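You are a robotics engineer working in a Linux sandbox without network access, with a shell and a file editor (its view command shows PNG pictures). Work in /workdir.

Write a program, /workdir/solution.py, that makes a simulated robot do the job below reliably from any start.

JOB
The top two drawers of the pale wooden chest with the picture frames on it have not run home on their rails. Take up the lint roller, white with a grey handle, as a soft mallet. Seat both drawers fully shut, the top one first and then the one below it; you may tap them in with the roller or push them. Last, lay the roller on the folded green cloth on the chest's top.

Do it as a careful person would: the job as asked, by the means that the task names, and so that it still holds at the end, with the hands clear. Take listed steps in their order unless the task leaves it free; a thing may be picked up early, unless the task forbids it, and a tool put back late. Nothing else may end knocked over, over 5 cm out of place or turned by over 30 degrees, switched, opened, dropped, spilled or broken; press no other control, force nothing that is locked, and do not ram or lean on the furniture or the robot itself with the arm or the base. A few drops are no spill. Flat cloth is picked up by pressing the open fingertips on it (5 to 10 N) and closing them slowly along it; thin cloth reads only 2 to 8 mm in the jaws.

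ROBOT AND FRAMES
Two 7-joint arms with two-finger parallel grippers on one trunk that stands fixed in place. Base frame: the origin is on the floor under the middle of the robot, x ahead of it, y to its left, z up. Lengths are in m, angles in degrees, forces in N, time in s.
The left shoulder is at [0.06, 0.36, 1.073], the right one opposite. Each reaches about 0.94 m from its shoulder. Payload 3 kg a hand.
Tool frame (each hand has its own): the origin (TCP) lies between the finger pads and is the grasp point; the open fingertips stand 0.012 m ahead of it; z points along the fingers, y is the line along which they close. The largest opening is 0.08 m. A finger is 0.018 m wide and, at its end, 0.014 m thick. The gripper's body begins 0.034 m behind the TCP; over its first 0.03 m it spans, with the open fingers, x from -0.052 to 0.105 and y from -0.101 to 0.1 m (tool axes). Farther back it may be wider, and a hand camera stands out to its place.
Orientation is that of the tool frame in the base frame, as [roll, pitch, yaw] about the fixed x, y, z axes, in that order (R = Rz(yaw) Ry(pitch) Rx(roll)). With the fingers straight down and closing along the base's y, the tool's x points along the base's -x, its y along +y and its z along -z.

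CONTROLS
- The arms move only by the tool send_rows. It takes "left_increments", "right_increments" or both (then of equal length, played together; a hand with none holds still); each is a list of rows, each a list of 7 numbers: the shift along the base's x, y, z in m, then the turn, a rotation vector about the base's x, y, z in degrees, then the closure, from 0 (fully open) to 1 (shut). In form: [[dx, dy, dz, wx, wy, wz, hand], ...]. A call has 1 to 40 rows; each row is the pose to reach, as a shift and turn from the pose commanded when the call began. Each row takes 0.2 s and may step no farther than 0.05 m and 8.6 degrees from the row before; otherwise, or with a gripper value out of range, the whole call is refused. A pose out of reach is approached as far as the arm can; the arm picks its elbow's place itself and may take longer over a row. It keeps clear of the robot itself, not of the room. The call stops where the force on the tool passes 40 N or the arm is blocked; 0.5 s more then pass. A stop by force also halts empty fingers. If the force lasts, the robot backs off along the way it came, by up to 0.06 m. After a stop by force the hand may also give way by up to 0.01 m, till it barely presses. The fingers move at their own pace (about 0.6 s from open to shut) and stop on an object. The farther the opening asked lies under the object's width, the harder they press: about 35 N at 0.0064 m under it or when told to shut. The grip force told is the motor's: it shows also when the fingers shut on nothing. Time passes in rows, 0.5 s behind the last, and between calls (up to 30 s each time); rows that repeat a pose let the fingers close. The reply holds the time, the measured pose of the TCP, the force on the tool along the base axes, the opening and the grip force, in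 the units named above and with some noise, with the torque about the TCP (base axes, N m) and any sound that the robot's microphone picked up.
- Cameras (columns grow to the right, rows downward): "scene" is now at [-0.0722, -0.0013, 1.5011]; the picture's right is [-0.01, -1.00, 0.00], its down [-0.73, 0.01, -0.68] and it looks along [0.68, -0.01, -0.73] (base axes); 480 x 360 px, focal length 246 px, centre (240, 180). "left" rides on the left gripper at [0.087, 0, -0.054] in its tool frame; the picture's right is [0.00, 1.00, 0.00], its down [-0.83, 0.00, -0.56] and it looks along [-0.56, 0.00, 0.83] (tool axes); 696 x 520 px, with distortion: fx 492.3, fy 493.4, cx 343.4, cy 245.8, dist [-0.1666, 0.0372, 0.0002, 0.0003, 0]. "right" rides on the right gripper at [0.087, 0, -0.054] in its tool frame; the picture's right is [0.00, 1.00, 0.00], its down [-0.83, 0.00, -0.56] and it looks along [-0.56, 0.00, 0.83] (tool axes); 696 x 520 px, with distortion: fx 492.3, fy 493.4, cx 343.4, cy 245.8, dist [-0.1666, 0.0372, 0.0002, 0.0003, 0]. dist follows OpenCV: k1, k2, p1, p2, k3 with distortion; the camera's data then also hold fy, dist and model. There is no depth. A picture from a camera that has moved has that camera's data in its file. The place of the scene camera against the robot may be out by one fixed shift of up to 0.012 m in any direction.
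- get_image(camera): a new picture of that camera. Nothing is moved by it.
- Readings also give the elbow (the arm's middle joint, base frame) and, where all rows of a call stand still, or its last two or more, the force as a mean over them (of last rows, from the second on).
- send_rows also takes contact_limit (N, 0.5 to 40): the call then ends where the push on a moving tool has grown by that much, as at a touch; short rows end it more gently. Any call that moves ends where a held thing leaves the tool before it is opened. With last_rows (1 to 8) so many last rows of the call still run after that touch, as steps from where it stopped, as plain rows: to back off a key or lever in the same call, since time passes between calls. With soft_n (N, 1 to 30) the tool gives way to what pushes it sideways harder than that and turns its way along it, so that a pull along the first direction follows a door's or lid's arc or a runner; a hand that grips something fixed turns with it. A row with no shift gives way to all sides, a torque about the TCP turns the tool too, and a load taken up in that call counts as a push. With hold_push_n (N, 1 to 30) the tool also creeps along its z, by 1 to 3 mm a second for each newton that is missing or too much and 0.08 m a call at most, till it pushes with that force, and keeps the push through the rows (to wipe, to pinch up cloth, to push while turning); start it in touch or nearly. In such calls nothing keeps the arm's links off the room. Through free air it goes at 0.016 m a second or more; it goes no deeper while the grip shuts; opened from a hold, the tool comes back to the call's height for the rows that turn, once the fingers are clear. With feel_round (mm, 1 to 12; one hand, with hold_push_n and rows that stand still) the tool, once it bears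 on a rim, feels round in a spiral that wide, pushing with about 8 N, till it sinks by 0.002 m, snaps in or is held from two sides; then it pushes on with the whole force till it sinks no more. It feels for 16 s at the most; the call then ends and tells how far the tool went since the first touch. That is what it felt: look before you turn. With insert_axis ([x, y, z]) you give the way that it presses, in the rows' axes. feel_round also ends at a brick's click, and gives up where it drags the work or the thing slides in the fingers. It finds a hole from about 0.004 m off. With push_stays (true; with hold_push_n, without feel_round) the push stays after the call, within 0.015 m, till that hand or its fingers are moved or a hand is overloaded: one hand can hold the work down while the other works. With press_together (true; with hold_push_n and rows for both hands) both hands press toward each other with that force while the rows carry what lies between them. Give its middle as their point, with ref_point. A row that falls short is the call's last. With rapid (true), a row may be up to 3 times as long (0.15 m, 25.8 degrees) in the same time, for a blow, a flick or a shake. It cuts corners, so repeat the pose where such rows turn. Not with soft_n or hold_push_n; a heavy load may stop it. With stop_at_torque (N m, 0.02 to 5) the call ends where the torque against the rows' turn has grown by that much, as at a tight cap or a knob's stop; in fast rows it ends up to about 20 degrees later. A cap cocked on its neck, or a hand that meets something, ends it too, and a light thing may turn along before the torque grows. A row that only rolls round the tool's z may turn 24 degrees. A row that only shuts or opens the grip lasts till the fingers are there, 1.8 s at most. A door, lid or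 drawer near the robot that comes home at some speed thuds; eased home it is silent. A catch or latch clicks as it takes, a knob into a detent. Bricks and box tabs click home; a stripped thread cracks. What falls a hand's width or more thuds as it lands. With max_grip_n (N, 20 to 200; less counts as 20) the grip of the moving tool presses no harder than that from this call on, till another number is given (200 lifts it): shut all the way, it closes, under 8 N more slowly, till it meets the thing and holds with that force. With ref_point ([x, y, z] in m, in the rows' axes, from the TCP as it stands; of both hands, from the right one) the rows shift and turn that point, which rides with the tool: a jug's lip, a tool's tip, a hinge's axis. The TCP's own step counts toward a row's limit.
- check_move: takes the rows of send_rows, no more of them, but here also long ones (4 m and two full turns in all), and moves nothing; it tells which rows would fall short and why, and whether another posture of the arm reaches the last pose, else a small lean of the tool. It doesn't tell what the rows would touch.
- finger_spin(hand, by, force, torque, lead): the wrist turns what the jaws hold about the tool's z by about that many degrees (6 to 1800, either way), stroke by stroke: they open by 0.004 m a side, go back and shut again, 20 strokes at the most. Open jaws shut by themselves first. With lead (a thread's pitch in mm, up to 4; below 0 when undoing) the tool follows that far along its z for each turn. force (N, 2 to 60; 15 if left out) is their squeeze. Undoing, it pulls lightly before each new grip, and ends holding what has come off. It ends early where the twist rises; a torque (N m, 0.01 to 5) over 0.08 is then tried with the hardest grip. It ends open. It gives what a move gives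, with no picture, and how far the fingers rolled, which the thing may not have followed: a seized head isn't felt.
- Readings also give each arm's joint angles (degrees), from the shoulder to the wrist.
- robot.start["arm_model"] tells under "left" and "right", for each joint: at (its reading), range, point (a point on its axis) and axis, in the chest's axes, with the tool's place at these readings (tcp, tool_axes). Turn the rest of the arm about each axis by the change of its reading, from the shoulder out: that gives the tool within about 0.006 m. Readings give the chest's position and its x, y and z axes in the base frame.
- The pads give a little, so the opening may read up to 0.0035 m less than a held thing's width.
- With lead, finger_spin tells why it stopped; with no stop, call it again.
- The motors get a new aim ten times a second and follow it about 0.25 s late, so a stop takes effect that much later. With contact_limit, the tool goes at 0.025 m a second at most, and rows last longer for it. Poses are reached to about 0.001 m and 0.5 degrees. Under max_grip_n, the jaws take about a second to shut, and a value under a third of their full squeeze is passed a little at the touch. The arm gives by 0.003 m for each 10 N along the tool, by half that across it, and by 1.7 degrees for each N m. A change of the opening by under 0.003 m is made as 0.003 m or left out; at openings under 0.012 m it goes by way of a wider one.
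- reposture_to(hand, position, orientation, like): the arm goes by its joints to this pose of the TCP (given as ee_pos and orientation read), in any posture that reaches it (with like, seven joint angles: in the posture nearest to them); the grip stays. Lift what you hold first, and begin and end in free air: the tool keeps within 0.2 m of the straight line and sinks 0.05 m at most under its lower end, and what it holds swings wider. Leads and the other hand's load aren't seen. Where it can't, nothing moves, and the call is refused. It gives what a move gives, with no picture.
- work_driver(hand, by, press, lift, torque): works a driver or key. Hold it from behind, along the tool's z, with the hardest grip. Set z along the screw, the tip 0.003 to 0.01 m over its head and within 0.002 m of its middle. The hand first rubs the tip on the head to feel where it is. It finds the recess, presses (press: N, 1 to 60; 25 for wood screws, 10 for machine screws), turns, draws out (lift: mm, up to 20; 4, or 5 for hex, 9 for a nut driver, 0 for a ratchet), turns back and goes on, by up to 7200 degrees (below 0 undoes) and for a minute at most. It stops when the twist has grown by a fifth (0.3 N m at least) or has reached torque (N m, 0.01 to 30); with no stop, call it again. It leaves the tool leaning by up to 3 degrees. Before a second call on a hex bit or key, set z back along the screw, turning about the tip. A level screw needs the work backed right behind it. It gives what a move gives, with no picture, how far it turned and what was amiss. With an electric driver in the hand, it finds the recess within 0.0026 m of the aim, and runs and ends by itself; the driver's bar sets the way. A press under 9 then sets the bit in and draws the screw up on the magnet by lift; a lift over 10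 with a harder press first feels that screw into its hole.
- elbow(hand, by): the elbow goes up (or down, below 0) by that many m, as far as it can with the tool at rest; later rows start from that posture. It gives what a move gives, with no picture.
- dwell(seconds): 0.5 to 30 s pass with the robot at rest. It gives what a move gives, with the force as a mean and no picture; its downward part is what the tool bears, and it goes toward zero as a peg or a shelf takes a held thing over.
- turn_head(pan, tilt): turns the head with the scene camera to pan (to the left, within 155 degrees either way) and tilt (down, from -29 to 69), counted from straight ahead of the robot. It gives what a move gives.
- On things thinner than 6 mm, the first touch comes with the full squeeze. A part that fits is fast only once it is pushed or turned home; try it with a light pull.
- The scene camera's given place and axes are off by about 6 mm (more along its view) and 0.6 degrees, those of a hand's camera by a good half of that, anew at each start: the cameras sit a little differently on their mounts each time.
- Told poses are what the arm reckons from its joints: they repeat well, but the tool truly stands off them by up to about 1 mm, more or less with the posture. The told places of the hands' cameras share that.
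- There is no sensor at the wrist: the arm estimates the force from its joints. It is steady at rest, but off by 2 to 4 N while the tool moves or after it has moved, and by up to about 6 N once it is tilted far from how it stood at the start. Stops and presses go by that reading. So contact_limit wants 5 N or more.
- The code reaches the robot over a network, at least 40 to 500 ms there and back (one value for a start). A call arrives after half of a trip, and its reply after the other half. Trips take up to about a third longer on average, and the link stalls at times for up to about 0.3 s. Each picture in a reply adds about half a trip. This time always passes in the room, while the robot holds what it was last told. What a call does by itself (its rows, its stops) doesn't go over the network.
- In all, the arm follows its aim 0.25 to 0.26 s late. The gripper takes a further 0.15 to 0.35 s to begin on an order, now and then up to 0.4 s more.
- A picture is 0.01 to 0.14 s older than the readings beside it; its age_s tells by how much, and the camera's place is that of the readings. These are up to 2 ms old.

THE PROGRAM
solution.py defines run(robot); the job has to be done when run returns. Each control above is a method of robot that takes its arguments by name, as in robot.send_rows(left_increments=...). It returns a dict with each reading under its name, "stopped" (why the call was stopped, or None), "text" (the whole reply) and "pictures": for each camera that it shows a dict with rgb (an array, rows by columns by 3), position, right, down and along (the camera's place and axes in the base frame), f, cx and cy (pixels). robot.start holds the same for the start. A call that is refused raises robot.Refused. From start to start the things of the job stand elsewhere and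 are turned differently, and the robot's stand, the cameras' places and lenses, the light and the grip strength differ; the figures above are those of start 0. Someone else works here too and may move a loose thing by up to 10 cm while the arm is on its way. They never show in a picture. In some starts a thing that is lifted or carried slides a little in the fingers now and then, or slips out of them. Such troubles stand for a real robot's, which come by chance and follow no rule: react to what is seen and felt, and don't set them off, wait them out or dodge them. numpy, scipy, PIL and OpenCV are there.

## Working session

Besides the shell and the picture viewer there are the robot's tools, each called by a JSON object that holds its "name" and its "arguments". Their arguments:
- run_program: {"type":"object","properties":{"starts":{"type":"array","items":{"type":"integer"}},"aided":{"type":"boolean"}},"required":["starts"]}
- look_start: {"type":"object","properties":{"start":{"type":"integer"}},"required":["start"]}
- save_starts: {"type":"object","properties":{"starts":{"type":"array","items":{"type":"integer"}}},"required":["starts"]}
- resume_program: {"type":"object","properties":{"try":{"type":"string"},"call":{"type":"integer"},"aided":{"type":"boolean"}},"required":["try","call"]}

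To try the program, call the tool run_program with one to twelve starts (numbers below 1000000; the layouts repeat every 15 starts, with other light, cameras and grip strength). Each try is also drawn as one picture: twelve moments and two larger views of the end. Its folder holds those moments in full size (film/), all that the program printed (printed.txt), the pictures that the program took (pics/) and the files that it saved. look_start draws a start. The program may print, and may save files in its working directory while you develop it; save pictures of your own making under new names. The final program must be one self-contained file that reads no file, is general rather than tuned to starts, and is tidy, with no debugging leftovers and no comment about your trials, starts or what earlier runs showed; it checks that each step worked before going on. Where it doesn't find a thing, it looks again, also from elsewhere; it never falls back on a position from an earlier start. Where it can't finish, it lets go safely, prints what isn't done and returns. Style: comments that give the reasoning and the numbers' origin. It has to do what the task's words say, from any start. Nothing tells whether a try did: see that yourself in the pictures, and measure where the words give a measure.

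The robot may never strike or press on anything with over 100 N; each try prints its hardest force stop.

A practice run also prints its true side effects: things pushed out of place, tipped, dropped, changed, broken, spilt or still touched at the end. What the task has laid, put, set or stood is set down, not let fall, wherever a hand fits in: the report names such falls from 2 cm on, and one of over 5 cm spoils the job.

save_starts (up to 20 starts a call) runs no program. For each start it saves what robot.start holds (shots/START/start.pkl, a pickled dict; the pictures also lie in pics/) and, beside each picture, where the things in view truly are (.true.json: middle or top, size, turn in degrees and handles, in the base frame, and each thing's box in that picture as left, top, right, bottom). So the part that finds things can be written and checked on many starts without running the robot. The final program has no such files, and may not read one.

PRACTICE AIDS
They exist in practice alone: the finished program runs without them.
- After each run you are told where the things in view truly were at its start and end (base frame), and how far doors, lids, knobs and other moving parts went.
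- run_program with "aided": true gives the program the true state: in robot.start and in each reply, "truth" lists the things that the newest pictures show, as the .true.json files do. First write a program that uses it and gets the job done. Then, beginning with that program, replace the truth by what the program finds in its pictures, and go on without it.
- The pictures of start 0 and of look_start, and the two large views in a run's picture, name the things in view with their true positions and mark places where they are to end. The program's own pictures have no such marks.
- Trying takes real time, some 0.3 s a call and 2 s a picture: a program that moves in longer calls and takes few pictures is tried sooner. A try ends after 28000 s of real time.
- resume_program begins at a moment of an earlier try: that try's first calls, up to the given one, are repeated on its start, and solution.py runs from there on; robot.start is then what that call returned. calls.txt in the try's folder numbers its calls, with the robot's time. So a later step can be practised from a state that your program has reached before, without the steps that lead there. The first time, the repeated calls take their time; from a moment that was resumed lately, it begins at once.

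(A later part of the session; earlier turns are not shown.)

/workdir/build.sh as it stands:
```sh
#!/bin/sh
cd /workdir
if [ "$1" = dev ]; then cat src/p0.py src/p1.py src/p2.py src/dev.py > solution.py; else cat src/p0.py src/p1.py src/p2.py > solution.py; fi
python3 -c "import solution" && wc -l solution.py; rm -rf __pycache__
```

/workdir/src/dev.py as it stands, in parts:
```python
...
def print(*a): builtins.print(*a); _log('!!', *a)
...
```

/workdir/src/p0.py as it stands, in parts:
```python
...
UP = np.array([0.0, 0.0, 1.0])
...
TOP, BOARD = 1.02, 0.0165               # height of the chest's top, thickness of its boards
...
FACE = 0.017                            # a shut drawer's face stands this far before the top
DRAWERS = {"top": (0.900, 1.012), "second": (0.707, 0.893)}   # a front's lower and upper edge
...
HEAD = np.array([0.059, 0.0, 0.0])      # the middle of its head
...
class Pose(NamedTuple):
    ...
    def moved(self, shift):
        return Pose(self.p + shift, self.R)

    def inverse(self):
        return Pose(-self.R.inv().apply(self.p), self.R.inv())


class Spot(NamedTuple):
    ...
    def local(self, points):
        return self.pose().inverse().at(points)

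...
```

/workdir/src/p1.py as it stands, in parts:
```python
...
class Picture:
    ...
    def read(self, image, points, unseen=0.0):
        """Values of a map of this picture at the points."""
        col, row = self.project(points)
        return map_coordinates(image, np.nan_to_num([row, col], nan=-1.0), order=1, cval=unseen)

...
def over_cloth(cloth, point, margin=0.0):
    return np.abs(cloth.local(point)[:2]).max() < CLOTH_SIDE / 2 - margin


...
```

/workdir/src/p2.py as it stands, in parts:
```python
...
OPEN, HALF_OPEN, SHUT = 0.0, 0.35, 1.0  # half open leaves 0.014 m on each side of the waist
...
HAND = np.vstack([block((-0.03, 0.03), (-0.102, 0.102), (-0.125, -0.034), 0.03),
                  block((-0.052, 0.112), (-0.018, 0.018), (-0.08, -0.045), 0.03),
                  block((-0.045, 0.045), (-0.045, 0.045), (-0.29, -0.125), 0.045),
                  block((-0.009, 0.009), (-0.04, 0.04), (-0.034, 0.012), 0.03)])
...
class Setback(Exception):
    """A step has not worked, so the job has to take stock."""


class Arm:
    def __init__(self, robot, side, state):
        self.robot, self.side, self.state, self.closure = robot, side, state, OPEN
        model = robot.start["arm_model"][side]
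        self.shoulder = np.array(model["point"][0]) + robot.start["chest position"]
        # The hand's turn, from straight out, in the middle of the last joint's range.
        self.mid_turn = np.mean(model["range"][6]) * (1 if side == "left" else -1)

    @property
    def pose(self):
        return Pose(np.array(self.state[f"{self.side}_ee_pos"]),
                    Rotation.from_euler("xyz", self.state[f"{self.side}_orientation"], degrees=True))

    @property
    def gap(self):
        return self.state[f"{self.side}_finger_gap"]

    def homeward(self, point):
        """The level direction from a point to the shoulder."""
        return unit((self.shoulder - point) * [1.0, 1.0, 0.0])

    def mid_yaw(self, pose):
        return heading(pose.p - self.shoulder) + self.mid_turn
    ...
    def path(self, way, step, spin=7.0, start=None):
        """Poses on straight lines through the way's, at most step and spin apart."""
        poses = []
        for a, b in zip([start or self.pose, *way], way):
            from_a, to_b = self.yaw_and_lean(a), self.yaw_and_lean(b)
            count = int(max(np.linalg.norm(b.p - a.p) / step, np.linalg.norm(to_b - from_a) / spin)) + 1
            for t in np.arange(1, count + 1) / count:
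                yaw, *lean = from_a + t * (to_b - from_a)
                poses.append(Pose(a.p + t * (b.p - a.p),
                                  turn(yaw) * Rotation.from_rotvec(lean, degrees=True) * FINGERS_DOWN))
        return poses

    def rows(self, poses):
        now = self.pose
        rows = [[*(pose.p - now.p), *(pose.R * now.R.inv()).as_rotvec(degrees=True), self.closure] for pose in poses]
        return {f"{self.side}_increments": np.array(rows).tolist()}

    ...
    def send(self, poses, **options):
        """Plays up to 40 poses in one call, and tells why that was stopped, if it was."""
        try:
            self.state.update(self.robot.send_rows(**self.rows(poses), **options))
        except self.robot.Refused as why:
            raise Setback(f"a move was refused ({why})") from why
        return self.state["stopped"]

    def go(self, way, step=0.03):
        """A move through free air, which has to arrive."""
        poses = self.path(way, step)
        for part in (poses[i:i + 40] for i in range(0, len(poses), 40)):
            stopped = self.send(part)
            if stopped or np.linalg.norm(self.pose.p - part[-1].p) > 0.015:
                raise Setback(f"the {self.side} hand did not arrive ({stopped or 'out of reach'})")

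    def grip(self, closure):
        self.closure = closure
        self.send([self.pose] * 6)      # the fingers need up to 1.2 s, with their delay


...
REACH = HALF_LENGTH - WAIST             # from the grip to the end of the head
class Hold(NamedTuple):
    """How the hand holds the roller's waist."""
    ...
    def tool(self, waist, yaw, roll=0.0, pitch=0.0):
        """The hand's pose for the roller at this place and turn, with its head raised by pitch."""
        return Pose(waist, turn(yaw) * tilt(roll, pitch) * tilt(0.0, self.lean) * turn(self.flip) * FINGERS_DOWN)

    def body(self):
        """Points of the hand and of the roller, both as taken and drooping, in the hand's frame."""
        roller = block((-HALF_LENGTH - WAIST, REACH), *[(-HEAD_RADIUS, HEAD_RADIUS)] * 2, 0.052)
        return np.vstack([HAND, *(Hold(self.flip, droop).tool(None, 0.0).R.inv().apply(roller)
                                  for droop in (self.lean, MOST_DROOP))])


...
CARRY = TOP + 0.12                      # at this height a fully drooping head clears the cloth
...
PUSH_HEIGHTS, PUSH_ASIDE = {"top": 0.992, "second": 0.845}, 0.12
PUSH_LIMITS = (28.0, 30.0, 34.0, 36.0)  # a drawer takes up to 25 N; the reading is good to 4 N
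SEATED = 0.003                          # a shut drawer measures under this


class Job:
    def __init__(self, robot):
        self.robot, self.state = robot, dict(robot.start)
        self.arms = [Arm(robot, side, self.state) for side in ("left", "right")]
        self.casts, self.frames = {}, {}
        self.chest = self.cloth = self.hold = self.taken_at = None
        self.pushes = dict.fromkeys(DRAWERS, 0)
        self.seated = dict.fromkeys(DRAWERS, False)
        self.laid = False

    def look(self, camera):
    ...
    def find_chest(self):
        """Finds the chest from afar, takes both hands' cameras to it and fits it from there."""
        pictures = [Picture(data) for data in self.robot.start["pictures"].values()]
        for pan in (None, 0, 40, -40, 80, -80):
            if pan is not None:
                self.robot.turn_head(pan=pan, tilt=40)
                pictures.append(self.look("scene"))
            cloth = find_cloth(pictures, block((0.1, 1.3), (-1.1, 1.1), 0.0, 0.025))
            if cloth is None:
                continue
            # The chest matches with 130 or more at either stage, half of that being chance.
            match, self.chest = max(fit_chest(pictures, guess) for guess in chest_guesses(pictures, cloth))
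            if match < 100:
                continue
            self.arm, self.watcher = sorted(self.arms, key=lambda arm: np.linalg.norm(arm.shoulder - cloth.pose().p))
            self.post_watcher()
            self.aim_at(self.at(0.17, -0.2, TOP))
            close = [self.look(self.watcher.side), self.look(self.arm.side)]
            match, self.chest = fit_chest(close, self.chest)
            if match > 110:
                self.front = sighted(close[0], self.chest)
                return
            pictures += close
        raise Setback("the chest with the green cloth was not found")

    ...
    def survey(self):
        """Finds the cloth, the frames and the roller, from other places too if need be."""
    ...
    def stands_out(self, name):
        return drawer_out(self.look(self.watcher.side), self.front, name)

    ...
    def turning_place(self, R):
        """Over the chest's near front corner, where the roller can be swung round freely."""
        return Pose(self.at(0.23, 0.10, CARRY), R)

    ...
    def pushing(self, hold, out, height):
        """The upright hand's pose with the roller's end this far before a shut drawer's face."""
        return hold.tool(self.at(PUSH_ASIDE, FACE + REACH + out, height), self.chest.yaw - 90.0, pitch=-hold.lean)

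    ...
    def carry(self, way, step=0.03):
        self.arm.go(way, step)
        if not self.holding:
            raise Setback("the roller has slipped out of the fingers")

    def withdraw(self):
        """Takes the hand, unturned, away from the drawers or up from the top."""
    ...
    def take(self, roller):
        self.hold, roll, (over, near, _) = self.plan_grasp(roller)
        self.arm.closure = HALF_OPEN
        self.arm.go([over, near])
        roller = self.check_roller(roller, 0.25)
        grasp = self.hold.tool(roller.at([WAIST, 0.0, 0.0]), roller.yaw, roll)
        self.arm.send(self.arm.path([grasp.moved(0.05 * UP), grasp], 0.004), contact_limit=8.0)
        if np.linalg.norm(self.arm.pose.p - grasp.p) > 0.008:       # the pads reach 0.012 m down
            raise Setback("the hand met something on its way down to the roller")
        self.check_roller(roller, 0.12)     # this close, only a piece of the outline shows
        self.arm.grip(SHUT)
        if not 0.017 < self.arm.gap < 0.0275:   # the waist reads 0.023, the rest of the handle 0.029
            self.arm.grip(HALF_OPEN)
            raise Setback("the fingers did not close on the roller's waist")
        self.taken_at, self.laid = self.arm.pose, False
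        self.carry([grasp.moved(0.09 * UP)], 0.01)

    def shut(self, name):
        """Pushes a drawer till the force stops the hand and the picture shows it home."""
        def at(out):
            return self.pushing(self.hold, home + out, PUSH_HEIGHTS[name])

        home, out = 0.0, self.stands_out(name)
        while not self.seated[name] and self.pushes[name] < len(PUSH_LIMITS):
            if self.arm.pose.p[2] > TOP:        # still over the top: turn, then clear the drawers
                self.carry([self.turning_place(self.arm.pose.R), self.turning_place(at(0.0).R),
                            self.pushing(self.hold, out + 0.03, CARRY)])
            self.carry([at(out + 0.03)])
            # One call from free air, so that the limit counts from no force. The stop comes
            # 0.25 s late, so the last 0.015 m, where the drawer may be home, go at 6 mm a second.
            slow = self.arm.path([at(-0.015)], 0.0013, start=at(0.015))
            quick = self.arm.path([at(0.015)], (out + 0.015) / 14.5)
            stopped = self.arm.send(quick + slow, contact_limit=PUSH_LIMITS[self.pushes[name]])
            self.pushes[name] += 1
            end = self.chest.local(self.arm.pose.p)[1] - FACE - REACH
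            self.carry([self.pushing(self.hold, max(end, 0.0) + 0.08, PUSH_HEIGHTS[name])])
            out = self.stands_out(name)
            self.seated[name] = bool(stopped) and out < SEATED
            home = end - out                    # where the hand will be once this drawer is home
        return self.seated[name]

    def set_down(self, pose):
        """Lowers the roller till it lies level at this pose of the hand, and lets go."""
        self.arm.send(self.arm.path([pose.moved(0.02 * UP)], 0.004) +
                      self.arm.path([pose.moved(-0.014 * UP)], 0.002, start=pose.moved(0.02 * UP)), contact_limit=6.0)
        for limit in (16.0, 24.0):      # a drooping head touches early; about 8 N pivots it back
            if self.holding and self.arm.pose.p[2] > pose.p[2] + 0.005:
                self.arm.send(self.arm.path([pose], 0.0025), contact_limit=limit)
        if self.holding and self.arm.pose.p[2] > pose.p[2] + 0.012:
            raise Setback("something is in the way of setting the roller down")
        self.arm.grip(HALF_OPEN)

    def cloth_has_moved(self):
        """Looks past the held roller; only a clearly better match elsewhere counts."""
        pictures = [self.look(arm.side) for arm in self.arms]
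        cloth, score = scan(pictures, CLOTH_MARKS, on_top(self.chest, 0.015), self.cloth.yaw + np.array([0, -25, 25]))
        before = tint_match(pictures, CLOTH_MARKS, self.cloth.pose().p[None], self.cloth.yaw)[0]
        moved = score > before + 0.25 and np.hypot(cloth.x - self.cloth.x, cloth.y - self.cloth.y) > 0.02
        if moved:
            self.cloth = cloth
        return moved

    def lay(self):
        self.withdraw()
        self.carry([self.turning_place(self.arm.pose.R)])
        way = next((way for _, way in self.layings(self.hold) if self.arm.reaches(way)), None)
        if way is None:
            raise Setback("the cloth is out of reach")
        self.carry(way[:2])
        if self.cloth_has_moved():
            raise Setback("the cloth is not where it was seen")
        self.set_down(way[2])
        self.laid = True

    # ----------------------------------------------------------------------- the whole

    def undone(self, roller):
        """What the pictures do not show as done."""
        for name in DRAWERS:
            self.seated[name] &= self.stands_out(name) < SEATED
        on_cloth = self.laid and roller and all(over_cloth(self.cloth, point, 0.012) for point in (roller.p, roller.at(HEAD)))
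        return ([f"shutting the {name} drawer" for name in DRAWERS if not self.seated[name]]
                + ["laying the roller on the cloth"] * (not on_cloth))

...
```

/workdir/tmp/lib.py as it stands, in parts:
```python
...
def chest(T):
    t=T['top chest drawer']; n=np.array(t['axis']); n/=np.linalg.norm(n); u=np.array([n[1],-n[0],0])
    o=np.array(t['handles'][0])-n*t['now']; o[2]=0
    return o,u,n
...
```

```bash
cd /workdir && ls runs/007_start0 && head -120 runs/007_start0/log.txt | cut -c1-220
```

```text
calls.txt
film
film.png
log.txt
pics
pics.pkl
printed.txt
solution.py
   find_cloth -> S(0.745,-0.216,17.0) 0.7s
   fit_chest -> [200.3537, S(0.700,0.165,44.7)] 1.0s
   fit_chest -> [200.7343, S(0.699,0.165,44.7)] 0.7s
   fit_chest -> [172.1399, S(0.693,0.162,43.9)] 1.0s
   fit_chest -> [82.9389, S(0.639,0.128,48.2)] 0.8s
     l t9.1 n9  p [0.4388, 0.498, 1.3551] e [0, -1, 0] F [1.3, 0.5, 0.0] gap 0.08 q7 -58.8 
     r t10.7 n4  p [0.5413, -0.1681, 1.3578] e [0, 0, -1] F [0.0, 0.9, -0.4] gap 0.08 q7 0.0 
     pic 0 left
     pic 1 right
   fit_chest -> [156.6073, S(0.689,0.167,44.9)] 0.7s
> survey
> withdraw
     r t13.1 n1  p [0.5334, -0.1674, 1.3587] e [0, 0, 0] F [1.8, 1.3, 0.9] gap 0.08 q7 -0.1 
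     pic 2 right
     pic 3 left
     pic 4 scene
   find_cloth -> S(0.748,-0.223,13.3) 0.1s
   fit_roller -> [P([0.582, -0.005, 1.046],41), 0.6279] 0.1s
   find_frames -> {blue:S(0.751,0.032,267.9), pink:S(0.881,0.218,271.2), beige:S(0.957,-0.026,256.1)} 1.2s
     pic 5 left
   drawer_out top -> 0.0510 0.0s
     pic 6 left
   drawer_out second -> 0.0490 0.0s
> take
   layings (0, 0) 179 0.02
   layings (0, 10) 173 0.02
   layings (0, -10) 197 0.02
   layings (180, 0) 145 0.02
   layings (180, 10) 131 0.02
   layings (180, -10) 178 0.02
   plan_grasp -> [(0, 0), 0, [P([0.482, -0.076, 1.24],-139), P([0.565, -0.02, 1.136],-139), P([0.565, -0.02, 1.046],-139)]] 3.0s
     r t21.7 n11  p [0.5647, -0.0188, 1.1364] e [0, 1, 1] F [0.2, 2.6, 0.7] gap 0.052 q7 -6.3 
     pic 7 right
   fit_roller -> [P([0.582, -0.005, 1.046],42), 0.7247] 0.1s
     r t27.4 n24 8.0 p [0.5652, -0.021, 1.0454] e [0, 0, 0] F [1.1, 2.6, 0.8] gap 0.052 q7 -6.3 
     pic 8 right
   fit_roller -> [P([0.581, -0.006, 1.046],42), 0.4247] 0.2s
     r t30.1 n6  p [0.5651, -0.021, 1.0451] e [0, 0, 0] F [1.3, 2.6, 1.2] gap 0.0242 q7 -6.3 
     r t32.7 n10  p [0.5655, -0.0208, 1.1356] e [1, 0, 0] F [-0.5, 2.5, -2.6] gap 0.0242 q7 -7.1 
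> shut top
     pic 9 left
   drawer_out top -> 0.0510 0.0s
     r t38.3 n24  p [0.4418, 0.2448, 1.1406] e [-1, 0, 1] F [1.6, 2.1, 0.0] gap 0.0242 q7 106.5 
     r t39.9 n5  p [0.4428, 0.2441, 0.9915] e [0, 0, 0] F [-0.2, 0.8, -0.7] gap 0.0242 q7 107.8 
     r t48.3 n39 28.0 p [0.4998, 0.1841, 0.9915] e [-10, 8, 0] F [-15.8, 14.9, -2.5] gap 0.0242 q7 100.2 
     r t49.5 n3  p [0.4531, 0.2363, 0.993] e [10, -7, 1] F [1.2, 1.2, -0.5] gap 0.0242 q7 107.1 
     pic 10 left
   drawer_out top -> 0.0010 0.0s
     r t50.7 n2  p [0.4798, 0.2069, 0.9918] e [0, 0, 0] F [-0.1, 1.5, -1.5] gap 0.0242 q7 103.3 
     r t59.1 n39 30.0 p [0.4996, 0.1845, 0.9913] e [-13, 10, -1] F [-19.2, 20.8, -4.0] gap 0.0242 q7 99.5 
     r t60.3 n3  p [0.4566, 0.2325, 0.9917] e [14, -11, 0] F [0.2, 0.5, -1.7] gap 0.024 q7 106.8 
!! Setback: the right hand did not arrive (out of reach).
> withdraw
     r t62.4 n7  p [0.4287, 0.2581, 1.1403] e [0, 0, 0] F [1.8, 0.9, -2.0] gap 0.024 q7 108.5 
> shut top
     pic 11 left
   drawer_out top -> 0.0010 0.0s
     r t65.8 n13  p [0.4776, 0.2089, 1.1398] e [0, 0, 0] F [0.7, 0.6, -0.5] gap 0.024 q7 102.0 
     r t67.5 n5  p [0.4777, 0.2089, 0.9925] e [0, 0, 1] F [0.8, 1.2, -0.3] gap 0.024 q7 103.0 
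     r t75.8 n39 34.0 p [0.5, 0.1853, 0.9919] e [-10, 9, 0] F [-15.3, 15.7, -2.3] gap 0.024 q7 99.5 
     r t77.2 n3  p [0.4534, 0.2356, 0.992] e [10, -8, 0] F [0.9, 1.1, -0.3] gap 0.024 q7 106.1 
     pic 12 left
   drawer_out top -> 0.0010 0.0s
     r t78.5 n2  p [0.4797, 0.2065, 0.9924] e [0, -1, 0] F [0.5, 2.9, -1.3] gap 0.024 q7 102.6 
     r t86.7 n38 36.0 p [0.4998, 0.1849, 0.9914] e [-12, 10, -1] F [-16.0, 18.6, -3.5] gap 0.024 q7 99.2 
     r t87.9 n3  p [0.4546, 0.2334, 0.9921] e [12, -10, 0] F [0.7, 1.8, -1.4] gap 0.024 q7 106.2 
!! Setback: the right hand did not arrive (out of reach).
> withdraw
     r t89.9 n7  p [0.4296, 0.258, 1.1393] e [1, 0, -1] F [2.1, 1.3, -2.2] gap 0.024 q7 107.9 
> shut top
     pic 13 left
   drawer_out top -> 0.0000 0.0s
> lay
> withdraw
     r t92.3 n8  p [0.4562, 0.0747, 1.1407] e [0, 0, 1] F [-0.6, 2.9, 0.3] gap 0.024 q7 93.9 
     r t93.1 n1  p [0.4561, 0.075, 1.1404] e [0, 0, 0] F [0.2, 2.1, -0.2] gap 0.024 q7 94.0 
   layings (0, 0) 179 0.02
     r t97.6 n16  p [0.7055, -0.1982, 1.1334] e [-1, 0, -1] F [-0.3, 1.5, -0.4] gap 0.024 q7 43.6 
     pic 14 left
     pic 15 right
   cloth_has_moved -> False 0.3s
> set_down
     r t103.9 n30 6.0 p [0.7065, -0.1983, 1.0655] e [0, 0, 13] F [0.1, 1.0, 0.9] gap 0.0238 q7 43.0 stopped in row 26 (right hand): the force on the tool changed by as much as was 
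     r t106.1 n6  p [0.7065, -0.1983, 1.0655] e [0, 0, 0] F [-0.1, 0.9, 0.6] gap 0.0518 q7 43.0 
> survey
> withdraw
     r t109.0 n12  p [0.6095, -0.223, 1.2397] e [0, 0, 0] F [0.6, 2.2, -0.1] gap 0.0518 q7 43.7 
     r t111.3 n8  p [0.5328, -0.1663, 1.3583] e [0, 1, 0] F [1.8, 1.2, 0.1] gap 0.0798 q7 0.1 
     pic 16 right
     pic 17 left
     pic 18 scene
   find_cloth -> S(0.741,-0.223,5.1) 0.1s
   fit_roller -> [P([0.723, -0.209, 1.066],-31), 0.7464] 0.1s
   find_frames -> {blue:S(0.750,0.032,268.1), pink:S(0.882,0.218,270.4), beige:S(0.956,-0.025,255.9)} 1.2s
     pic 19 left
   drawer_out top -> 0.0010 0.0s
     pic 20 left
   drawer_out second -> 0.0480 0.0s
> take
   layings (0, 0) 188 0.06
   layings (0, 10) 178 0.06
   layings (0, -10) 206 0.06
   layings (180, 0) 156 0.06
   layings (180, 10) 135 0.06
   layings (180, -10) 189 0.06
   plan_grasp -> [(0, 0), 0, [P([0.607, -0.221, 1.24],149), P([0.704, -0.197, 1.156],149), P([0.704, -0.197, 1.066],149)]] 3.1s
     r t120.3 n13  p [0.7042, -0.1978, 1.1572] e [1, -1, 1] F [0.3, 0.6, 1.5] gap 0.0518 q7 45.0 
     pic 21 right
   fit_roller -> [P([0.726, -0.208, 1.066],-31), 0.7199] 0.1s
     r t126.0 n24 8.0 p [0.706, -0.1962, 1.066] e [0, 0, 0] F [1.1, 1.1, 1.6] gap 0.0518 q7 44.6 
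     pic 22 right
   fit_roller -> [P([0.72, -0.201, 1.066],-29), 0.5691] 0.1s
     r t128.5 n6  p [0.7059, -0.1961, 1.0662] e [0, 0, 0] F [1.1, 1.3, 1.7] gap 0.0243 q7 44.6 
     r t131.1 n10  p [0.706, -0.1964, 1.1565] e [0, 0, 0] F [0.7, 1.6, -2.3] gap 0.0243 q7 44.6 
> shut top
     pic 23 left
   drawer_out top -> 0.0010 0.0s
> lay
> withdraw
     r t134.7 n14  p [0.4568, 0.0749, 1.1398] e [1, 0, 0] F [1.3, 1.5, -1.0] gap 0.0243 q7 79.3 
```

```bash
cd /workdir && sed -n 1,40p runs/007_start0/calls.txt | cut -c1-260; ls runs/005_start16; cat runs/005_start16/printed.txt | cut -c1-260 | head -60; grep -n "contact_limit" src/proto2.py
```

```text
1 6.7 s check_move
2 9.1 s send_rows
3 9.2 s check_move
4 10.7 s send_rows
5 10.8 s get_image
6 10.9 s get_image
7 12.4 s check_move
8 13.1 s send_rows
9 13.2 s get_image
10 13.4 s get_image
11 13.6 s get_image
12 15.5 s get_image
13 15.7 s get_image
14 18.9 s check_move
15 21.7 s send_rows
16 21.8 s get_image
17 27.4 s send_rows
18 27.5 s get_image
19 30.1 s send_rows
20 32.7 s send_rows
21 32.8 s get_image
22 38.3 s send_rows
23 39.9 s send_rows
24 48.3 s send_rows
25 49.5 s send_rows
26 49.6 s get_image
27 50.7 s send_rows
28 59.1 s send_rows
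29 60.3 s send_rows
30 62.4 s send_rows
31 62.5 s get_image
32 65.8 s send_rows
33 67.5 s send_rows
34 75.8 s send_rows
35 77.2 s send_rows
36 77.3 s get_image
37 78.5 s send_rows
38 86.7 s send_rows
39 87.9 s send_rows
40 89.9 s send_rows
calls.txt
film
film.png
log.txt
pics
pics.pkl
printed.txt
solution.py
134:                A.play(A.path([at(k)], .004), contact_limit=30, tag=f'p{k}')
136:            A.play(A.path([at(-.018)], .001), contact_limit=28, tag='home'); print('   n', round(chest.local(A.pose.p)[1] - FACE - reach, 4)); look('right', 'home')
152:        A.go([way[2].moved(-.012 * UP)], .002, contact_limit=6, tag='set'); print('   z', A.pose.p[2] - way[2].p[2]); look('right', 'set')
```

```bash
cd /workdir && grep -n -A14 "> shut top" runs/007_start24/log.txt | cut -c1-220 | head -70; cat runs/007_start24/printed.txt
```

```text
72:> shut top
73-     pic 16 left
74-   drawer_out top -> 0.0490 0.0s
75-     r t71.1 n25  p [0.4438, 0.2371, 1.1397] e [0, 1, 0] F [-0.5, -0.9, -1.1] gap 0.0231 q7 106.5 
76-     r t72.9 n5  p [0.4439, 0.2362, 0.9923] e [0, 0, 0] F [-0.7, -0.2, -0.5] gap 0.0231 q7 108.0 
77-     r t81.4 n39 28.0 p [0.4986, 0.1799, 0.9925] e [-12, 10, 1] F [-16.1, 16.3, -1.7] gap 0.0231 q7 100.7 
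78-     r t82.8 n3  p [0.4536, 0.2279, 0.9912] e [11, -9, -1] F [0.5, -0.6, -1.3] gap 0.0231 q7 107.4 
79-     pic 17 left
80-   drawer_out top -> -0.0010 0.0s
81-     r t84.4 n2  p [0.4785, 0.2017, 0.9917] e [0, 0, 0] F [-0.6, 1.2, -1.2] gap 0.0231 q7 103.6 
82-     r t93.0 n39 30.0 p [0.4989, 0.1801, 0.9923] e [-10, 9, 0] F [-17.4, 16.4, -2.4] gap 0.0231 q7 99.9 
83-     r t94.3 n3  p [0.4538, 0.2271, 0.9916] e [11, -10, 0] F [-0.4, -1.4, -1.8] gap 0.0231 q7 106.9 
84-     pic 18 left
85-   drawer_out top -> -0.0010 0.0s
86-     r t95.9 n2  p [0.4781, 0.2021, 0.9922] e [0, 0, 0] F [-1.8, 0.2, -1.8] gap 0.0231 q7 103.8 
--
138:> shut top
139-     pic 30 left
140-   drawer_out top -> -0.0010 0.1s
141-> lay
142-> withdraw
143-     r t168.4 n13  p [0.4557, 0.0684, 1.1401] e [0, 0, 0] F [0.0, -0.9, -0.9] gap 0.0233 q7 47.2 
144-     r t169.3 n1  p [0.4559, 0.0682, 1.1401] e [0, 0, 0] F [0.2, -0.8, -0.9] gap 0.0233 q7 47.2 
145-   layings (0, 0) 190 0.04
146-     r t173.6 n13  p [0.6899, -0.2017, 1.1347] e [1, 0, 1] F [0.0, -0.1, -1.4] gap 0.0233 q7 14.7 
147-     pic 31 left
148-     pic 32 right
149-   cloth_has_moved -> False 0.3s
150-> set_down
151-     r t180.6 n31 6.0 p [0.689, -0.2016, 1.0662] e [0, 0, 14] F [-0.9, -0.2, 0.8] gap 0.0231 q7 14.9 stopped in row 26 (right hand): the force on the tool changed by as much as was 
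152-     r t182.9 n6  p [0.689, -0.2017, 1.0662] e [0, 0, 0] F [-0.1, -0.4, 0.7] gap 0.0521 q7 14.6 
--
183:> shut top
184-     pic 40 left
185-   drawer_out top -> -0.0010 0.0s
186-> lay
187-> withdraw
188-     r t213.9 n13  p [0.456, 0.0683, 1.1403] e [0, 0, 0] F [-1.0, -1.3, -0.3] gap 0.0233 q7 48.5 
189-     r t214.8 n1  p [0.4561, 0.0695, 1.1399] e [0, 1, 0] F [-0.3, -1.3, -2.0] gap 0.0233 q7 48.5 
190-   layings (0, 0) 191 0.05
191-     r t219.0 n13  p [0.6871, -0.1996, 1.1339] e [0, -1, 0] F [-1.6, 0.4, -1.9] gap 0.0233 q7 15.1 
192-     pic 41 left
193-     pic 42 right
194-   cloth_has_moved -> False 0.4s
195-> set_down
196-     r t225.8 n30 6.0 p [0.6865, -0.1985, 1.0668] e [0, 0, 14] F [0.7, -0.3, 0.9] gap 0.0233 q7 14.9 stopped in row 24 (right hand): the force on the tool changed by as much as was 
197-     r t228.2 n6  p [0.6865, -0.1985, 1.0669] e [0, 0, 0] F [0.5, -0.4, 1.0] gap 0.0524 q7 14.9 
--
228:> shut top
229-     pic 50 left
230-   drawer_out top -> -0.0010 0.0s
231-> lay
232-> withdraw
233-     r t259.2 n13  p [0.4558, 0.0683, 1.1401] e [0, 0, 0] F [-0.7, -0.8, -2.0] gap 0.0235 q7 48.2 
234-     r t260.1 n1  p [0.4558, 0.0683, 1.1406] e [0, 0, 1] F [-1.3, -1.3, -2.0] gap 0.0235 q7 48.2 
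235-   layings (0, 0) 186 0.07
236-     r t264.7 n15  p [0.6943, -0.1903, 1.1342] e [1, 0, 0] F [-0.8, -0.3, -1.9] gap 0.0235 q7 30.8 
237-     pic 51 left
238-     pic 52 right
239-   cloth_has_moved -> False 0.4s
240-> set_down
241-     r t271.7 n30 6.0 p [0.6935, -0.1902, 1.066] e [0, 0, 14] F [-1.0, -0.8, 1.3] gap 0.0235 q7 31.1 stopped in row 25 (right hand): the force on the tool changed by as much as was 
242-     r t274.1 n6  p [0.6935, -0.1902, 1.066] e [0, 0, 0] F [-0.7, -0.8, 0.5] gap 0.0517 q7 31.1 
--
273:> shut top
274-     pic 60 left
275-   drawer_out top -> -0.0010 0.0s
276-> lay
277-> withdraw
278-     r t305.3 n13  p [0.4562, 0.0678, 1.1394] e [0, -1, -1] F [1.0, 0.2, -2.2] gap 0.0231 q7 64.3 
Setback: the right hand did not arrive (stopped in row 7 (right hand): the held thing left the tool; the commanded pose is now the measured one).
Not done: ['?']
```

```bash
cd /workdir && sed -n 120,160p src/proto2.py; ls runs/005_start16 runs/004_start7; grep -h -B3 -A2 "home" runs/005_start*/log.txt 2>/dev/null | cut -c1-230 | head -80
```

```text
            A.grip(1.); look('right', 'shut')
            A.go([way[2].moved(.08 * UP)], .02, tag='lift'); look('right', 'lift')
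            if A.read('finger_gap') < .012: print('LOST'); A.grip(0.); continue
            grip = Rotation.from_euler('x', -roll, degrees=True) * grip
            Rp = turn(cy - 90) * grip; reach = HALF_LENGTH - WAIST
            A.go([Pose(C([-.22, .10, TOP + .106]), A.pose.R)], .03, tag='out'); look('right', 'out')
            if A.read('finger_gap') < .012: print('LOST'); A.grip(0.); continue
            A.go([Pose(C([-.22, .12, TOP + .106]), Rp), Pose(C([-.12, FACE + reach + .08, TOP + .106]), Rp)], .03, tag='turn'); look('right', 'turn')
            if A.read('finger_gap') < .012: print('LOST'); A.grip(0.); continue
            break
        for name, lo, hi in DRAWERS:
            z = hi - .06; at = lambda k: Pose(C([-.12, FACE + reach + k, z]), Rp)
            A.go([at(.08)], .03, tag='pre'); look('right', 'pre')
            for k in (.008,):
                A.play(A.path([at(k)], .004), contact_limit=30, tag=f'p{k}')
            A.go([at(.015)], tag='ease'); look('left', 'mid')
            A.play(A.path([at(-.018)], .001), contact_limit=28, tag='home'); print('   n', round(chest.local(A.pose.p)[1] - FACE - reach, 4)); look('right', 'home')
            A.go([at(.08)], .03, tag='back'); look('left', 'back')
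        up = Pose(C([-.12, FACE + reach + .04, TOP + .11]), Rp)
        A.go([up], .03, tag='up'); look('right', 'up'); look('scene', 'up'); look('left', 'up')
        t = T['folded cleaning cloth']; cloth = Spot(*t['centre'][:2], t['yaw']); opts = []
        held = grip.inv().apply(ROLLER - [WAIST, 0, 0]); body = np.vstack([HAND, held])
        for yaw, roll, pitch in itertools.product(range(0, 360, 15), (0, -10, 10), (0, 7, 14)):
            sp = Spot(cloth.x, cloth.y, yaw); g = Pose(sp.at([WAIST - .02, 0, CLOTH_TOP + HEAD_RADIUS]), turn(yaw) * tilt(roll, pitch) * grip)
            if A.stretch(g.moved(.05 * UP)) > .70: continue
            way = [Pose(C([-.24, .08, TOP + .11]), g.R), g.moved(.05 * UP), g]
            cl = clearance(swept(A.path(way, start=up, spin=20), body), frames)
            opts.append((abs(roll) / 10 + pitch / 7 + 200 * max(0, .04 - cl) + abs(wrap(4 * (yaw - cloth.yaw - 45))) / 360 + 20 * max(0, A.stretch(g) - .64), cl, yaw, roll, pitch, way))
        for cost, cl, yaw, roll, pitch, way in sorted(opts, key=lambda o: o[0]):
            if A.reaches(way): break
        print('place', round(cost, 2), round(cl, 3), yaw, roll, pitch)
        A.go(way[:1], .03, tag='turn2'); look('right', 'turn2'); A.go(way[1:2], .03, tag='overcl'); look('right', 'overcl'); look('scene', 'overcl')
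        A.go([way[2].moved(-.012 * UP)], .002, contact_limit=6, tag='set'); print('   z', A.pose.p[2] - way[2].p[2]); look('right', 'set')
        A.grip(.4); A.go([way[1]], .02, tag='clear'); A.closure = 0.
        A.go([survey()], tag='survey'); look('right', 'end')
    finally:
        pickle.dump(pics, open('pics.pkl', 'wb'))
runs/004_start7:
calls.txt
film
film.png
pics
pics.pkl
printed.txt
solution.py

runs/005_start16:
calls.txt
film
film.png
log.txt
pics
pics.pkl
printed.txt
solution.py
       pre roller [0.531, 0.22, 0.952] -45.0 2 in hand [-0.024 -0.001  0.   ] drawers 0.05 0.05 cloth [0.745, -0.138, 1.03]
p0.008   t 31.0 err [-0.004  0.004 -0.   ] F [-6.9, 6.8, -2.3] gap 0.0241 40.0 q [42 43  8 73 -6 65 96]  {}
ease     t 32.0 err [ 0.001 -0.001 -0.001] F [-7.0, 4.7, -2.4] gap 0.0241 40.4 q [42 43  8 73 -6 65 96]  {}
home     t 39.7 err [-0.013  0.011 -0.001] F [-25.5, 18.0, -6.8] gap 0.0232 39.8 q [41 43  8 74 -6 64 94]  {'heard': 'thud'}
   n -0.0015
       home roller [0.585, 0.164, 0.95] -45.0 6 in hand [-0.02  -0.001  0.   ] drawers -0.0 0.05 cloth [0.745, -0.138, 1.03]
back     t 41.5 err [ 0.015 -0.014  0.003] F [0.7, -2.2, -1.1] gap 0.023 40.0 q [ 45  44   8  71  -7  66 100]  {}
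pre      t 43.8 err [0. 0. 0.] F [-0.6, -3.1, -0.2] gap 0.023 40.6 q [ 48  54   8  72  -7  55 101]  {}
       pre roller [0.528, 0.224, 0.832] -45.0 9 in hand [-0.019 -0.001  0.003] drawers -0.0 0.05 cloth [0.745, -0.138, 1.03]
p0.008   t 48.9 err [-0.007  0.007 -0.   ] F [-10.8, 10.8, -2.1] gap 0.023 40.0 q [43 52  7 75 -7 54 96]  {}
ease     t 49.9 err [ 0.  0. -0.] F [-10.2, 10.8, -2.9] gap 0.023 39.9 q [43 52  7 75 -7 54 96]  {}
home     t 58.0 err [-0.012  0.011 -0.002] F [-2.0, -1.3, -0.5] gap 0.023 40.3 q [41 52  7 75 -6 54 94] stopped in row 33 (right hand): the force on the tool passed its limit at 42 N (the readin {}
   n -0.002
       home roller [0.585, 0.166, 0.83] -45.0 9 in hand [-0.018 -0.     0.003] drawers -0.0 -0.0 cloth [0.745, -0.138, 1.03]
back     t 59.9 err [ 0.001 -0.001  0.001] F [1.6, -3.6, -1.7] gap 0.0227 40.2 q [ 48  53   7  72  -7  55 101]  {}
up       t 63.3 err [-0.001  0.    -0.001] F [0.2, -1.0, -1.6] gap 0.023 40.1 q [46 43  7 46 -5 91 96]  {}
--
       pre roller [0.458, 0.153, 0.941] -47.0 21 in hand [-0.021 -0.001  0.011] drawers 0.05 0.05 cloth [0.837, -0.337, 1.03]
p0.008   t 49.5 err [-0.01   0.009  0.006] F [-20.9, 14.7, 9.5] gap 0.0237 34.0 q [ 37  24  13 104  -6  53  98]  {}
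ease     t 50.3 err [-0.    -0.    -0.001] F [-22.5, 13.0, 8.4] gap 0.0235 33.9 q [ 37  25  13 104  -7  53  98]  {}
home     t 57.0 err [-0.01   0.009  0.   ] F [-4.4, 0.9, 0.6] gap 0.0235 34.3 q [ 35  24  13 104  -6  53  95] stopped in row 31 (right hand): the force on the tool passed its limit at 42 N (the readin {}
   n -0.0046
       home roller [0.515, 0.096, 0.941] -46.0 22 in hand [-0.016 -0.     0.011] drawers -0.0 0.01 cloth [0.837, -0.337, 1.03]
back     t 58.2 err [ 0.    -0.    -0.001] F [0.7, 0.1, -0.5] gap 0.0235 34.2 q [ 41  26  14 102  -8  53 104]  {}
pre      t 60.0 err [-0.    -0.001 -0.   ] F [-1.5, -0.9, -0.8] gap 0.0232 34.1 q [ 43  36  12 104 -10  41 105]  {}
       pre roller [0.455, 0.155, 0.824] -46.0 22 in hand [-0.016 -0.     0.011] drawers -0.0 0.01 cloth [0.837, -0.337, 1.03]
p0.008   t 64.2 err [ 0. -0.  0.] F [-1.1, 0.1, 0.3] gap 0.0232 34.0 q [ 38  36  11 105 -10  40  98]  {}
ease     t 65.0 err [ 0.  0. -0.] F [-0.2, -0.3, 0.3] gap 0.0232 33.6 q [ 39  36  10 105 -10  40 100]  {}
home     t 72.3 err [-0.01   0.009  0.003] F [-18.8, 16.3, 3.1] gap 0.0232 34.6 q [ 36  35  11 106  -8  40  96]  {}
   n -0.0045
       home roller [0.515, 0.096, 0.827] -46.0 22 in hand [-0.016  0.     0.011] drawers -0.0 -0.0 cloth [0.837, -0.337, 1.03]
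back     t 73.5 err [ 0.01  -0.01  -0.002] F [-0.1, -0.1, -1.1] gap 0.0232 34.4 q [ 43  36  10 104 -10  40 104]  {}
up       t 76.2 err [-0.     0.001 -0.   ] F [-1.2, -0.6, -1.7] gap 0.0232 33.5 q [40 16 13 88 -4 75 98]  {}
--
       pre roller [0.461, 0.22, 0.953] -44.0 1 in hand [-0.024  0.    -0.   ] drawers 0.05 0.05 cloth [0.785, -0.205, 1.03]
p0.008   t 26.1 err [-0.005  0.004 -0.001] F [-7.3, 10.4, -0.7] gap 0.024 41.5 q [ 44  34  10  89  -6  58 100]  {}
ease     t 27.0 err [ 0.    -0.    -0.001] F [-7.3, 8.7, -1.0] gap 0.024 41.0 q [ 44  34   9  89  -6  58 101]  {}
home     t 34.4 err [-0.012  0.009 -0.001] F [-24.2, 24.7, -6.7] gap 0.023 41.3 q [43 33  9 90 -6 57 98]  {'heard': 'thud'}
   n -0.003
       home roller [0.514, 0.165, 0.951] -45.0 6 in hand [-0.018 -0.     0.   ] drawers -0.0 0.05 cloth [0.785, -0.205, 1.03]
back     t 35.8 err [ 0.017 -0.014  0.002] F [0.7, -0.9, -0.8] gap 0.023 40.8 q [ 48  35  10  86  -7  60 105]  {}
pre      t 37.7 err [-0.001  0.001  0.001] F [0.3, -0.9, -1.6] gap 0.023 41.1 q [ 50  45   8  87  -8  48 107]  {}
       pre roller [0.456, 0.225, 0.834] -45.0 8 in hand [-0.019 -0.001  0.002] drawers -0.0 0.05 cloth [0.785, -0.205, 1.03]
p0.008   t 42.3 err [-0.005  0.004  0.   ] F [-8.2, 5.8, -0.9] gap 0.0227 41.1 q [ 45  44   8  90  -7  47 101]  {}
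ease     t 43.2 err [ 0.    -0.001  0.   ] F [-5.8, 5.7, -0.5] gap 0.0227 40.9 q [ 45  43   8  91  -7  46 101]  {}
home     t 50.6 err [-0.012  0.009 -0.003] F [-21.5, 25.7, -3.8] gap 0.023 40.8 q [44 43  8 91 -7 46 99]  {'heard': 'thud'}
   n -0.0031
       home roller [0.514, 0.165, 0.832] -45.0 8 in hand [-0.018 -0.     0.   ] drawers -0.0 -0.0 cloth [0.785, -0.205, 1.03]
back     t 52.2 err [ 0.015 -0.013  0.002] F [0.5, 0.5, 0.2] gap 0.023 40.7 q [ 49  45   8  88  -7  48 105]  {}
up       t 55.0 err [ 0.001 -0.    -0.   ] F [1.2, -0.8, 0.5] gap 0.023 40.8 q [ 48  29   9  70  -4  82 101]  {}
--
       pre roller [0.458, 0.222, 0.947] -46.0 11 in hand [-0.022 -0.001  0.005] drawers 0.05 0.05 cloth [0.849, -0.235, 1.03]
p0.008   t 23.0 err [-0.008  0.008  0.002] F [-13.7, 13.1, -0.7] gap 0.0238 31.0 q [ 38  34  17  88 -11  59 104]  {}
ease     t 23.7 err [ 0.    -0.    -0.001] F [-15.1, 12.9, -0.8] gap 0.0238 31.2 q [ 38  34  17  89 -11  58 103]  {}
home     t 30.6 err [-0.012  0.01   0.   ] F [-3.0, 2.6, -1.3] gap 0.0234 31.1 q [ 37  34  17  90 -10  58 102] stopped in row 32 (right hand): the force on the tool passed its limit at 41 N (the readin {}
   n -0.0022
       home roller [0.512, 0.166, 0.947] -46.0 12 in hand [-0.017 -0.001  0.005] drawers -0.0 0.05 cloth [0.849, -0.235, 1.03]
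back     t 31.8 err [ 0.001 -0.001 -0.   ] F [0.5, -0.1, -1.3] gap 0.0234 31.3 q [ 44  36  17  85 -12  60 109]  {}
pre      t 33.3 err [-0.001  0.001  0.   ] F [-0.4, 1.1, -0.9] gap 0.0234 30.9 q [ 45  46  15  87 -14  49 110]  {}
       pre roller [0.455, 0.226, 0.83] -46.0 12 in hand [-0.017 -0.     0.005] drawers -0.0 0.05 cloth [0.849, -0.235, 1.03]
p0.008   t 37.7 err [-0.007  0.006  0.   ] F [-13.1, 11.5, -1.8] gap 0.0234 31.2 q [ 40  44  14  90 -13  47 104]  {}
ease     t 38.5 err [-0.001  0.     0.   ] F [-13.1, 10.6, -1.6] gap 0.0234 30.8 q [ 40  44  14  90 -13  47 104]  {}
home     t 45.7 err [-0.012  0.011 -0.   ] F [-1.9, 2.4, -1.9] gap 0.0234 30.6 q [ 39  44  14  91 -13  46 102] stopped in row 34 (right hand): the force on the tool passed its limit at 42 N (the readin {'heard': 'thud'}
   n -0.002
       home roller [0.513, 0.167, 0.83] -45.0 12 in hand [-0.017 -0.     0.005] drawers -0.0 -0.0 cloth [0.849, -0.235, 1.03]
back     t 47.0 err [ 0.002 -0.002  0.   ] F [0.2, 0.9, -3.2] gap 0.0234 30.7 q [ 46  46  14  87 -13  49 109]  {}
up       t 49.6 err [-0.001  0.001  0.   ] F [-1.3, 0.1, -2.7] gap 0.0234 30.8 q [ 43  29  15  70  -7  82 103]  {}
--
       pre roller [0.46, 0.221, 0.952] -45.0 90 in hand [-0.024 -0.001 -0.   ] drawers 0.05 0.05 cloth [0.81, -0.21, 1.03]
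p0.008   t 33.8 err [-0.004  0.004 -0.001] F [-6.0, 6.3, -2.6] gap 0.0182 33.4 q [ 44  34  10  88  -6  58 100]  {}
ease     t 34.7 err [ 0.001 -0.001 -0.   ] F [-4.5, 4.8, -3.2] gap 0.0182 32.9 q [ 44  34  10  89  -6  58 100]  {}
home     t 42.1 err [-0.012  0.012  0.001] F [-22.0, 25.1, -2.6] gap 0.0182 33.2 q [43 33  9 90 -6 58 99]  {}
   n -0.0013
       home roller [0.516, 0.166, 0.953] -45.0 89 in hand [-0.021 -0.    -0.001] drawers -0.0 0.05 cloth [0.81, -0.21, 1.03]
back     t 43.7 err [ 0.015 -0.015  0.   ] F [1.2, -0.5, -1.8] gap 0.0182 33.0 q [ 48  35  10  86  -7  60 105]  {}
pre      t 45.4 err [-0.     0.001  0.001] F [0.4, -0.5, -1.0] gap 0.0182 32.4 q [ 50  46   9  86  -8  49 107]  {}
       pre roller [0.458, 0.224, 0.836] -45.0 89 in hand [-0.021 -0.001 -0.   ] drawers -0.0 0.05 cloth [0.81, -0.21, 1.03]
p0.008   t 50.2 err [-0.007  0.006 -0.   ] F [-9.7, 13.3, -3.1] gap 0.0182 33.0 q [ 45  44   8  90  -7  47 101]  {}
ease     t 51.1 err [-0. -0. -0.] F [-10.9, 10.4, -2.2] gap 0.0182 32.8 q [ 45  44   8  90  -7  47 101]  {}
home     t 58.3 err [-0.011  0.011 -0.001] F [-0.2, 0.1, -1.8] gap 0.0182 32.9 q [ 44  43   8  91  -7  46 100] stopped in row 32 (right hand): the force on the tool passed its limit at 40 N (the readin {}
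```

```bash
cd /workdir && cp src/p2.py src/p2_v1.py && python3 - <<'EOF'
s = open('src/p2.py').read()
def rep(a, b, n=1):
    global s
    assert s.count(a) == n, (a, s.count(a))
    s = s.replace(a, b)

rep('''    """A step has not worked, so the job has to take stock."""

''', '''    """A step has not worked, so the job has to take stock."""


class DeadEnd(Exception):
    """Trying again would not help."""

''')
rep('''        self.robot, self.side, self.state, self.closure = robot, side, state, OPEN
''', '''        self.robot, self.side, self.state = robot, side, state
        self.closure, self.pressed_to = OPEN, None
''')
rep('''    @property
    def gap(self):''', '''    @property
    def commanded(self):
        """The pose from which rows count; only a load keeps the hand from it."""
        return self.pressed_to or self.pose

    @property
    def gap(self):''')
rep("for a, b in zip([start or self.pose, *way], way):", "for a, b in zip([start or self.commanded, *way], way):")
rep('''        now = self.pose
        rows =''', '''        now = self.commanded
        rows =''')
rep('''            raise Setback(f"a move was refused ({why})") from why
        return self.state["stopped"]
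''', '''            raise Setback(f"a move was refused ({why})") from why
        self.pressed_to = None
        return self.state["stopped"]

    def feel(self, poses, limit):
        """A move that ends where the push has grown by the limit. Tells whether it ended so."""
        if self.send(poses, contact_limit=limit):
            return True
        self.pressed_to = poses[-1]
        return False
''')
rep('''raise Setback(f"the {self.side} hand did not arrive ({stopped or 'out of reach'})")''',
    '''raise Setback(stopped or f"the {self.side} hand fell short of its aim")''')
rep('''        return np.vstack([HAND, *(Hold(self.flip, droop).tool(None, 0.0).R.inv().apply(roller)
''', '''        return np.vstack([HAND, *(Hold(self.flip, droop).tool(np.zeros(3), 0.0).inverse().at(roller)
''')
rep('''PUSH_LIMITS = (28.0, 30.0, 34.0, 36.0)  # a drawer takes up to 25 N; the reading is good to 4 N
SEATED = 0.003                          # a shut drawer measures under this
''', '''PUSH_LIMITS = (30.0, 32.0, 34.0, 36.0)  # a drawer takes up to 25 N; the reading is good to 4 N
GIVE = 0.0006                           # across the tool the arm yields this far to each newton
SEATED = 0.0035                         # a shut drawer measures under this, with the camera's error
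''')
rep('''        self.chest = self.cloth = self.hold = self.taken_at = None
        self.pushes = dict.fromkeys(DRAWERS, 0)
        self.seated = dict.fromkeys(DRAWERS, False)
        self.laid = False
''', '''        self.arm, self.watcher = self.arms
        self.chest = self.front = self.cloth = self.hold = self.taken_at = None
        self.limits = {name: list(PUSH_LIMITS) for name in DRAWERS}
        self.seated = dict.fromkeys(DRAWERS, False)
        self.laid = False
''')
rep("# The chest matches with 130 or more at either stage, half of that being chance.", "# The chest's lines match with 130 or more at either stage.")
rep('''        self.arm.send(self.arm.path([grasp.moved(0.05 * UP), grasp], 0.004), contact_limit=8.0)''',
    '''        self.arm.feel(self.arm.path([grasp.moved(0.05 * UP), grasp], 0.004), 8.0)''')
a = s.index('    def shut(self, name):'); b = s.index('    def cloth_has_moved')
s = s[:a] + '''    def shut(self, name):
        """Pushes a drawer till the force stops the hand and the picture shows it home."""
        def at(out, height=PUSH_HEIGHTS[name]):
            return self.pushing(self.hold, home + out, height)

        home, out = 0.0, self.stands_out(name)
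        while not self.seated[name]:
            if not self.limits[name]:
                raise DeadEnd(f"the {name} drawer does not go home")
            if self.arm.pose.p[2] > TOP:        # still over the top: turn, then clear the drawers
                self.carry([self.turning_place(self.arm.pose.R), self.turning_place(at(0.0).R), at(out + 0.03, CARRY)])
            self.carry([at(out + 0.03)])
            # One call from free air, so that the limit counts from no force. The stop comes 0.25 s
            # late, so the end goes at 7 mm a second. It aims past home by what the arm gives, and
            # by 0.015 m for the roller's sliding back and the error in the chest's place.
            limit = self.limits[name].pop(0)
            quick = self.arm.path([at(0.01)], 0.025)
            slow = self.arm.path([at(-GIVE * limit - 0.015)], 0.0014, start=quick[-1])
            stopped = self.arm.feel(quick + slow, limit)
            end = self.chest.local(self.arm.pose.p)[1] - FACE - REACH
            self.carry([self.pushing(self.hold, max(end, 0.0) + 0.08, PUSH_HEIGHTS[name])])
            out = self.stands_out(name)
            self.seated[name] = stopped and out < SEATED
            home = end - out                    # where the hand will be once this drawer is home

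    def set_down(self, pose):
        """Lowers the roller till it lies level at this pose of the hand, and lets go."""
        quick = self.arm.path([pose.moved(0.02 * UP)], 0.004)
        self.arm.feel(quick + self.arm.path([pose.moved(-0.014 * UP)], 0.002, start=quick[-1]), 6.0)
        for limit in (16.0, 24.0):      # a drooping head touches early; about 8 N pivots it back
            if self.holding and self.arm.pose.p[2] > pose.p[2] + 0.005:
                self.arm.feel(self.arm.path([pose], 0.0025), limit)
        if self.holding and self.arm.pose.p[2] > pose.p[2] + 0.012:
            raise Setback("something is in the way of setting the roller down")
        self.arm.grip(HALF_OPEN)

''' + s[b:]
rep('''        self.set_down(way[2])
        self.laid = True
''', '''        self.set_down(way[2])
''')
rep('''        self.taken_at, self.laid = self.arm.pose, False
''', '''        self.taken_at, self.laid = self.arm.pose, False
''')
a = s.index('    def undone(self, roller):')
s = s[:a] + '''    def undone(self):
        return ([f"shutting the {name} drawer" for name in DRAWERS if not self.seated[name]]
                + ([] if self.laid else ["laying the roller on the cloth"]))

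    def take_stock(self):
        """With the hand empty and clear, sees what is done. Gives the roller's pose."""
        roller = self.survey()
        for name in DRAWERS:
            self.seated[name] = self.seated[name] and self.stands_out(name) < SEATED + 0.002
        self.laid = all(over_cloth(self.cloth, point, 0.012) for point in (roller.p, roller.at(HEAD)))
        return roller

    def work(self):
        """Goes on from whatever state the things are found in, till it sees the job done."""
        for _ in range(10):
            try:
                if self.front is None:
                    self.find_chest()
                if self.holding:
                    self.withdraw()
                else:
                    roller = self.take_stock()
                    if not self.undone():
                        return
                    self.take(roller)
                for name in DRAWERS:
                    if not self.seated[name]:
                        self.shut(name)
                self.lay()
            except Setback as why:
                print(f"Setback: {why}.")
        raise DeadEnd("there were too many setbacks")

    def let_go(self):
        """Puts a roller that is still held back where it was taken, and clears the hand away."""
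        if self.taken_at is None:
            return
        try:
            self.withdraw()
            if self.holding:
                self.carry([self.turning_place(self.taken_at.R), self.taken_at.moved(0.08 * UP)])
                self.set_down(self.taken_at)
                self.withdraw()
        except Setback as why:
            print(f"The hand could not be cleared away: {why}.")


def run(robot):
    job = Job(robot)
    try:
        job.work()
        print("Both drawers are shut and the roller lies on the cloth.")
    except DeadEnd as why:
        job.let_go()
        print(f"Stopped, because {why}. Not done: {', '.join(job.undone())}.")
'''
open('src/p2.py', 'w').write(s)
EOF
./build.sh dev
```

```text
972 solution.py
```

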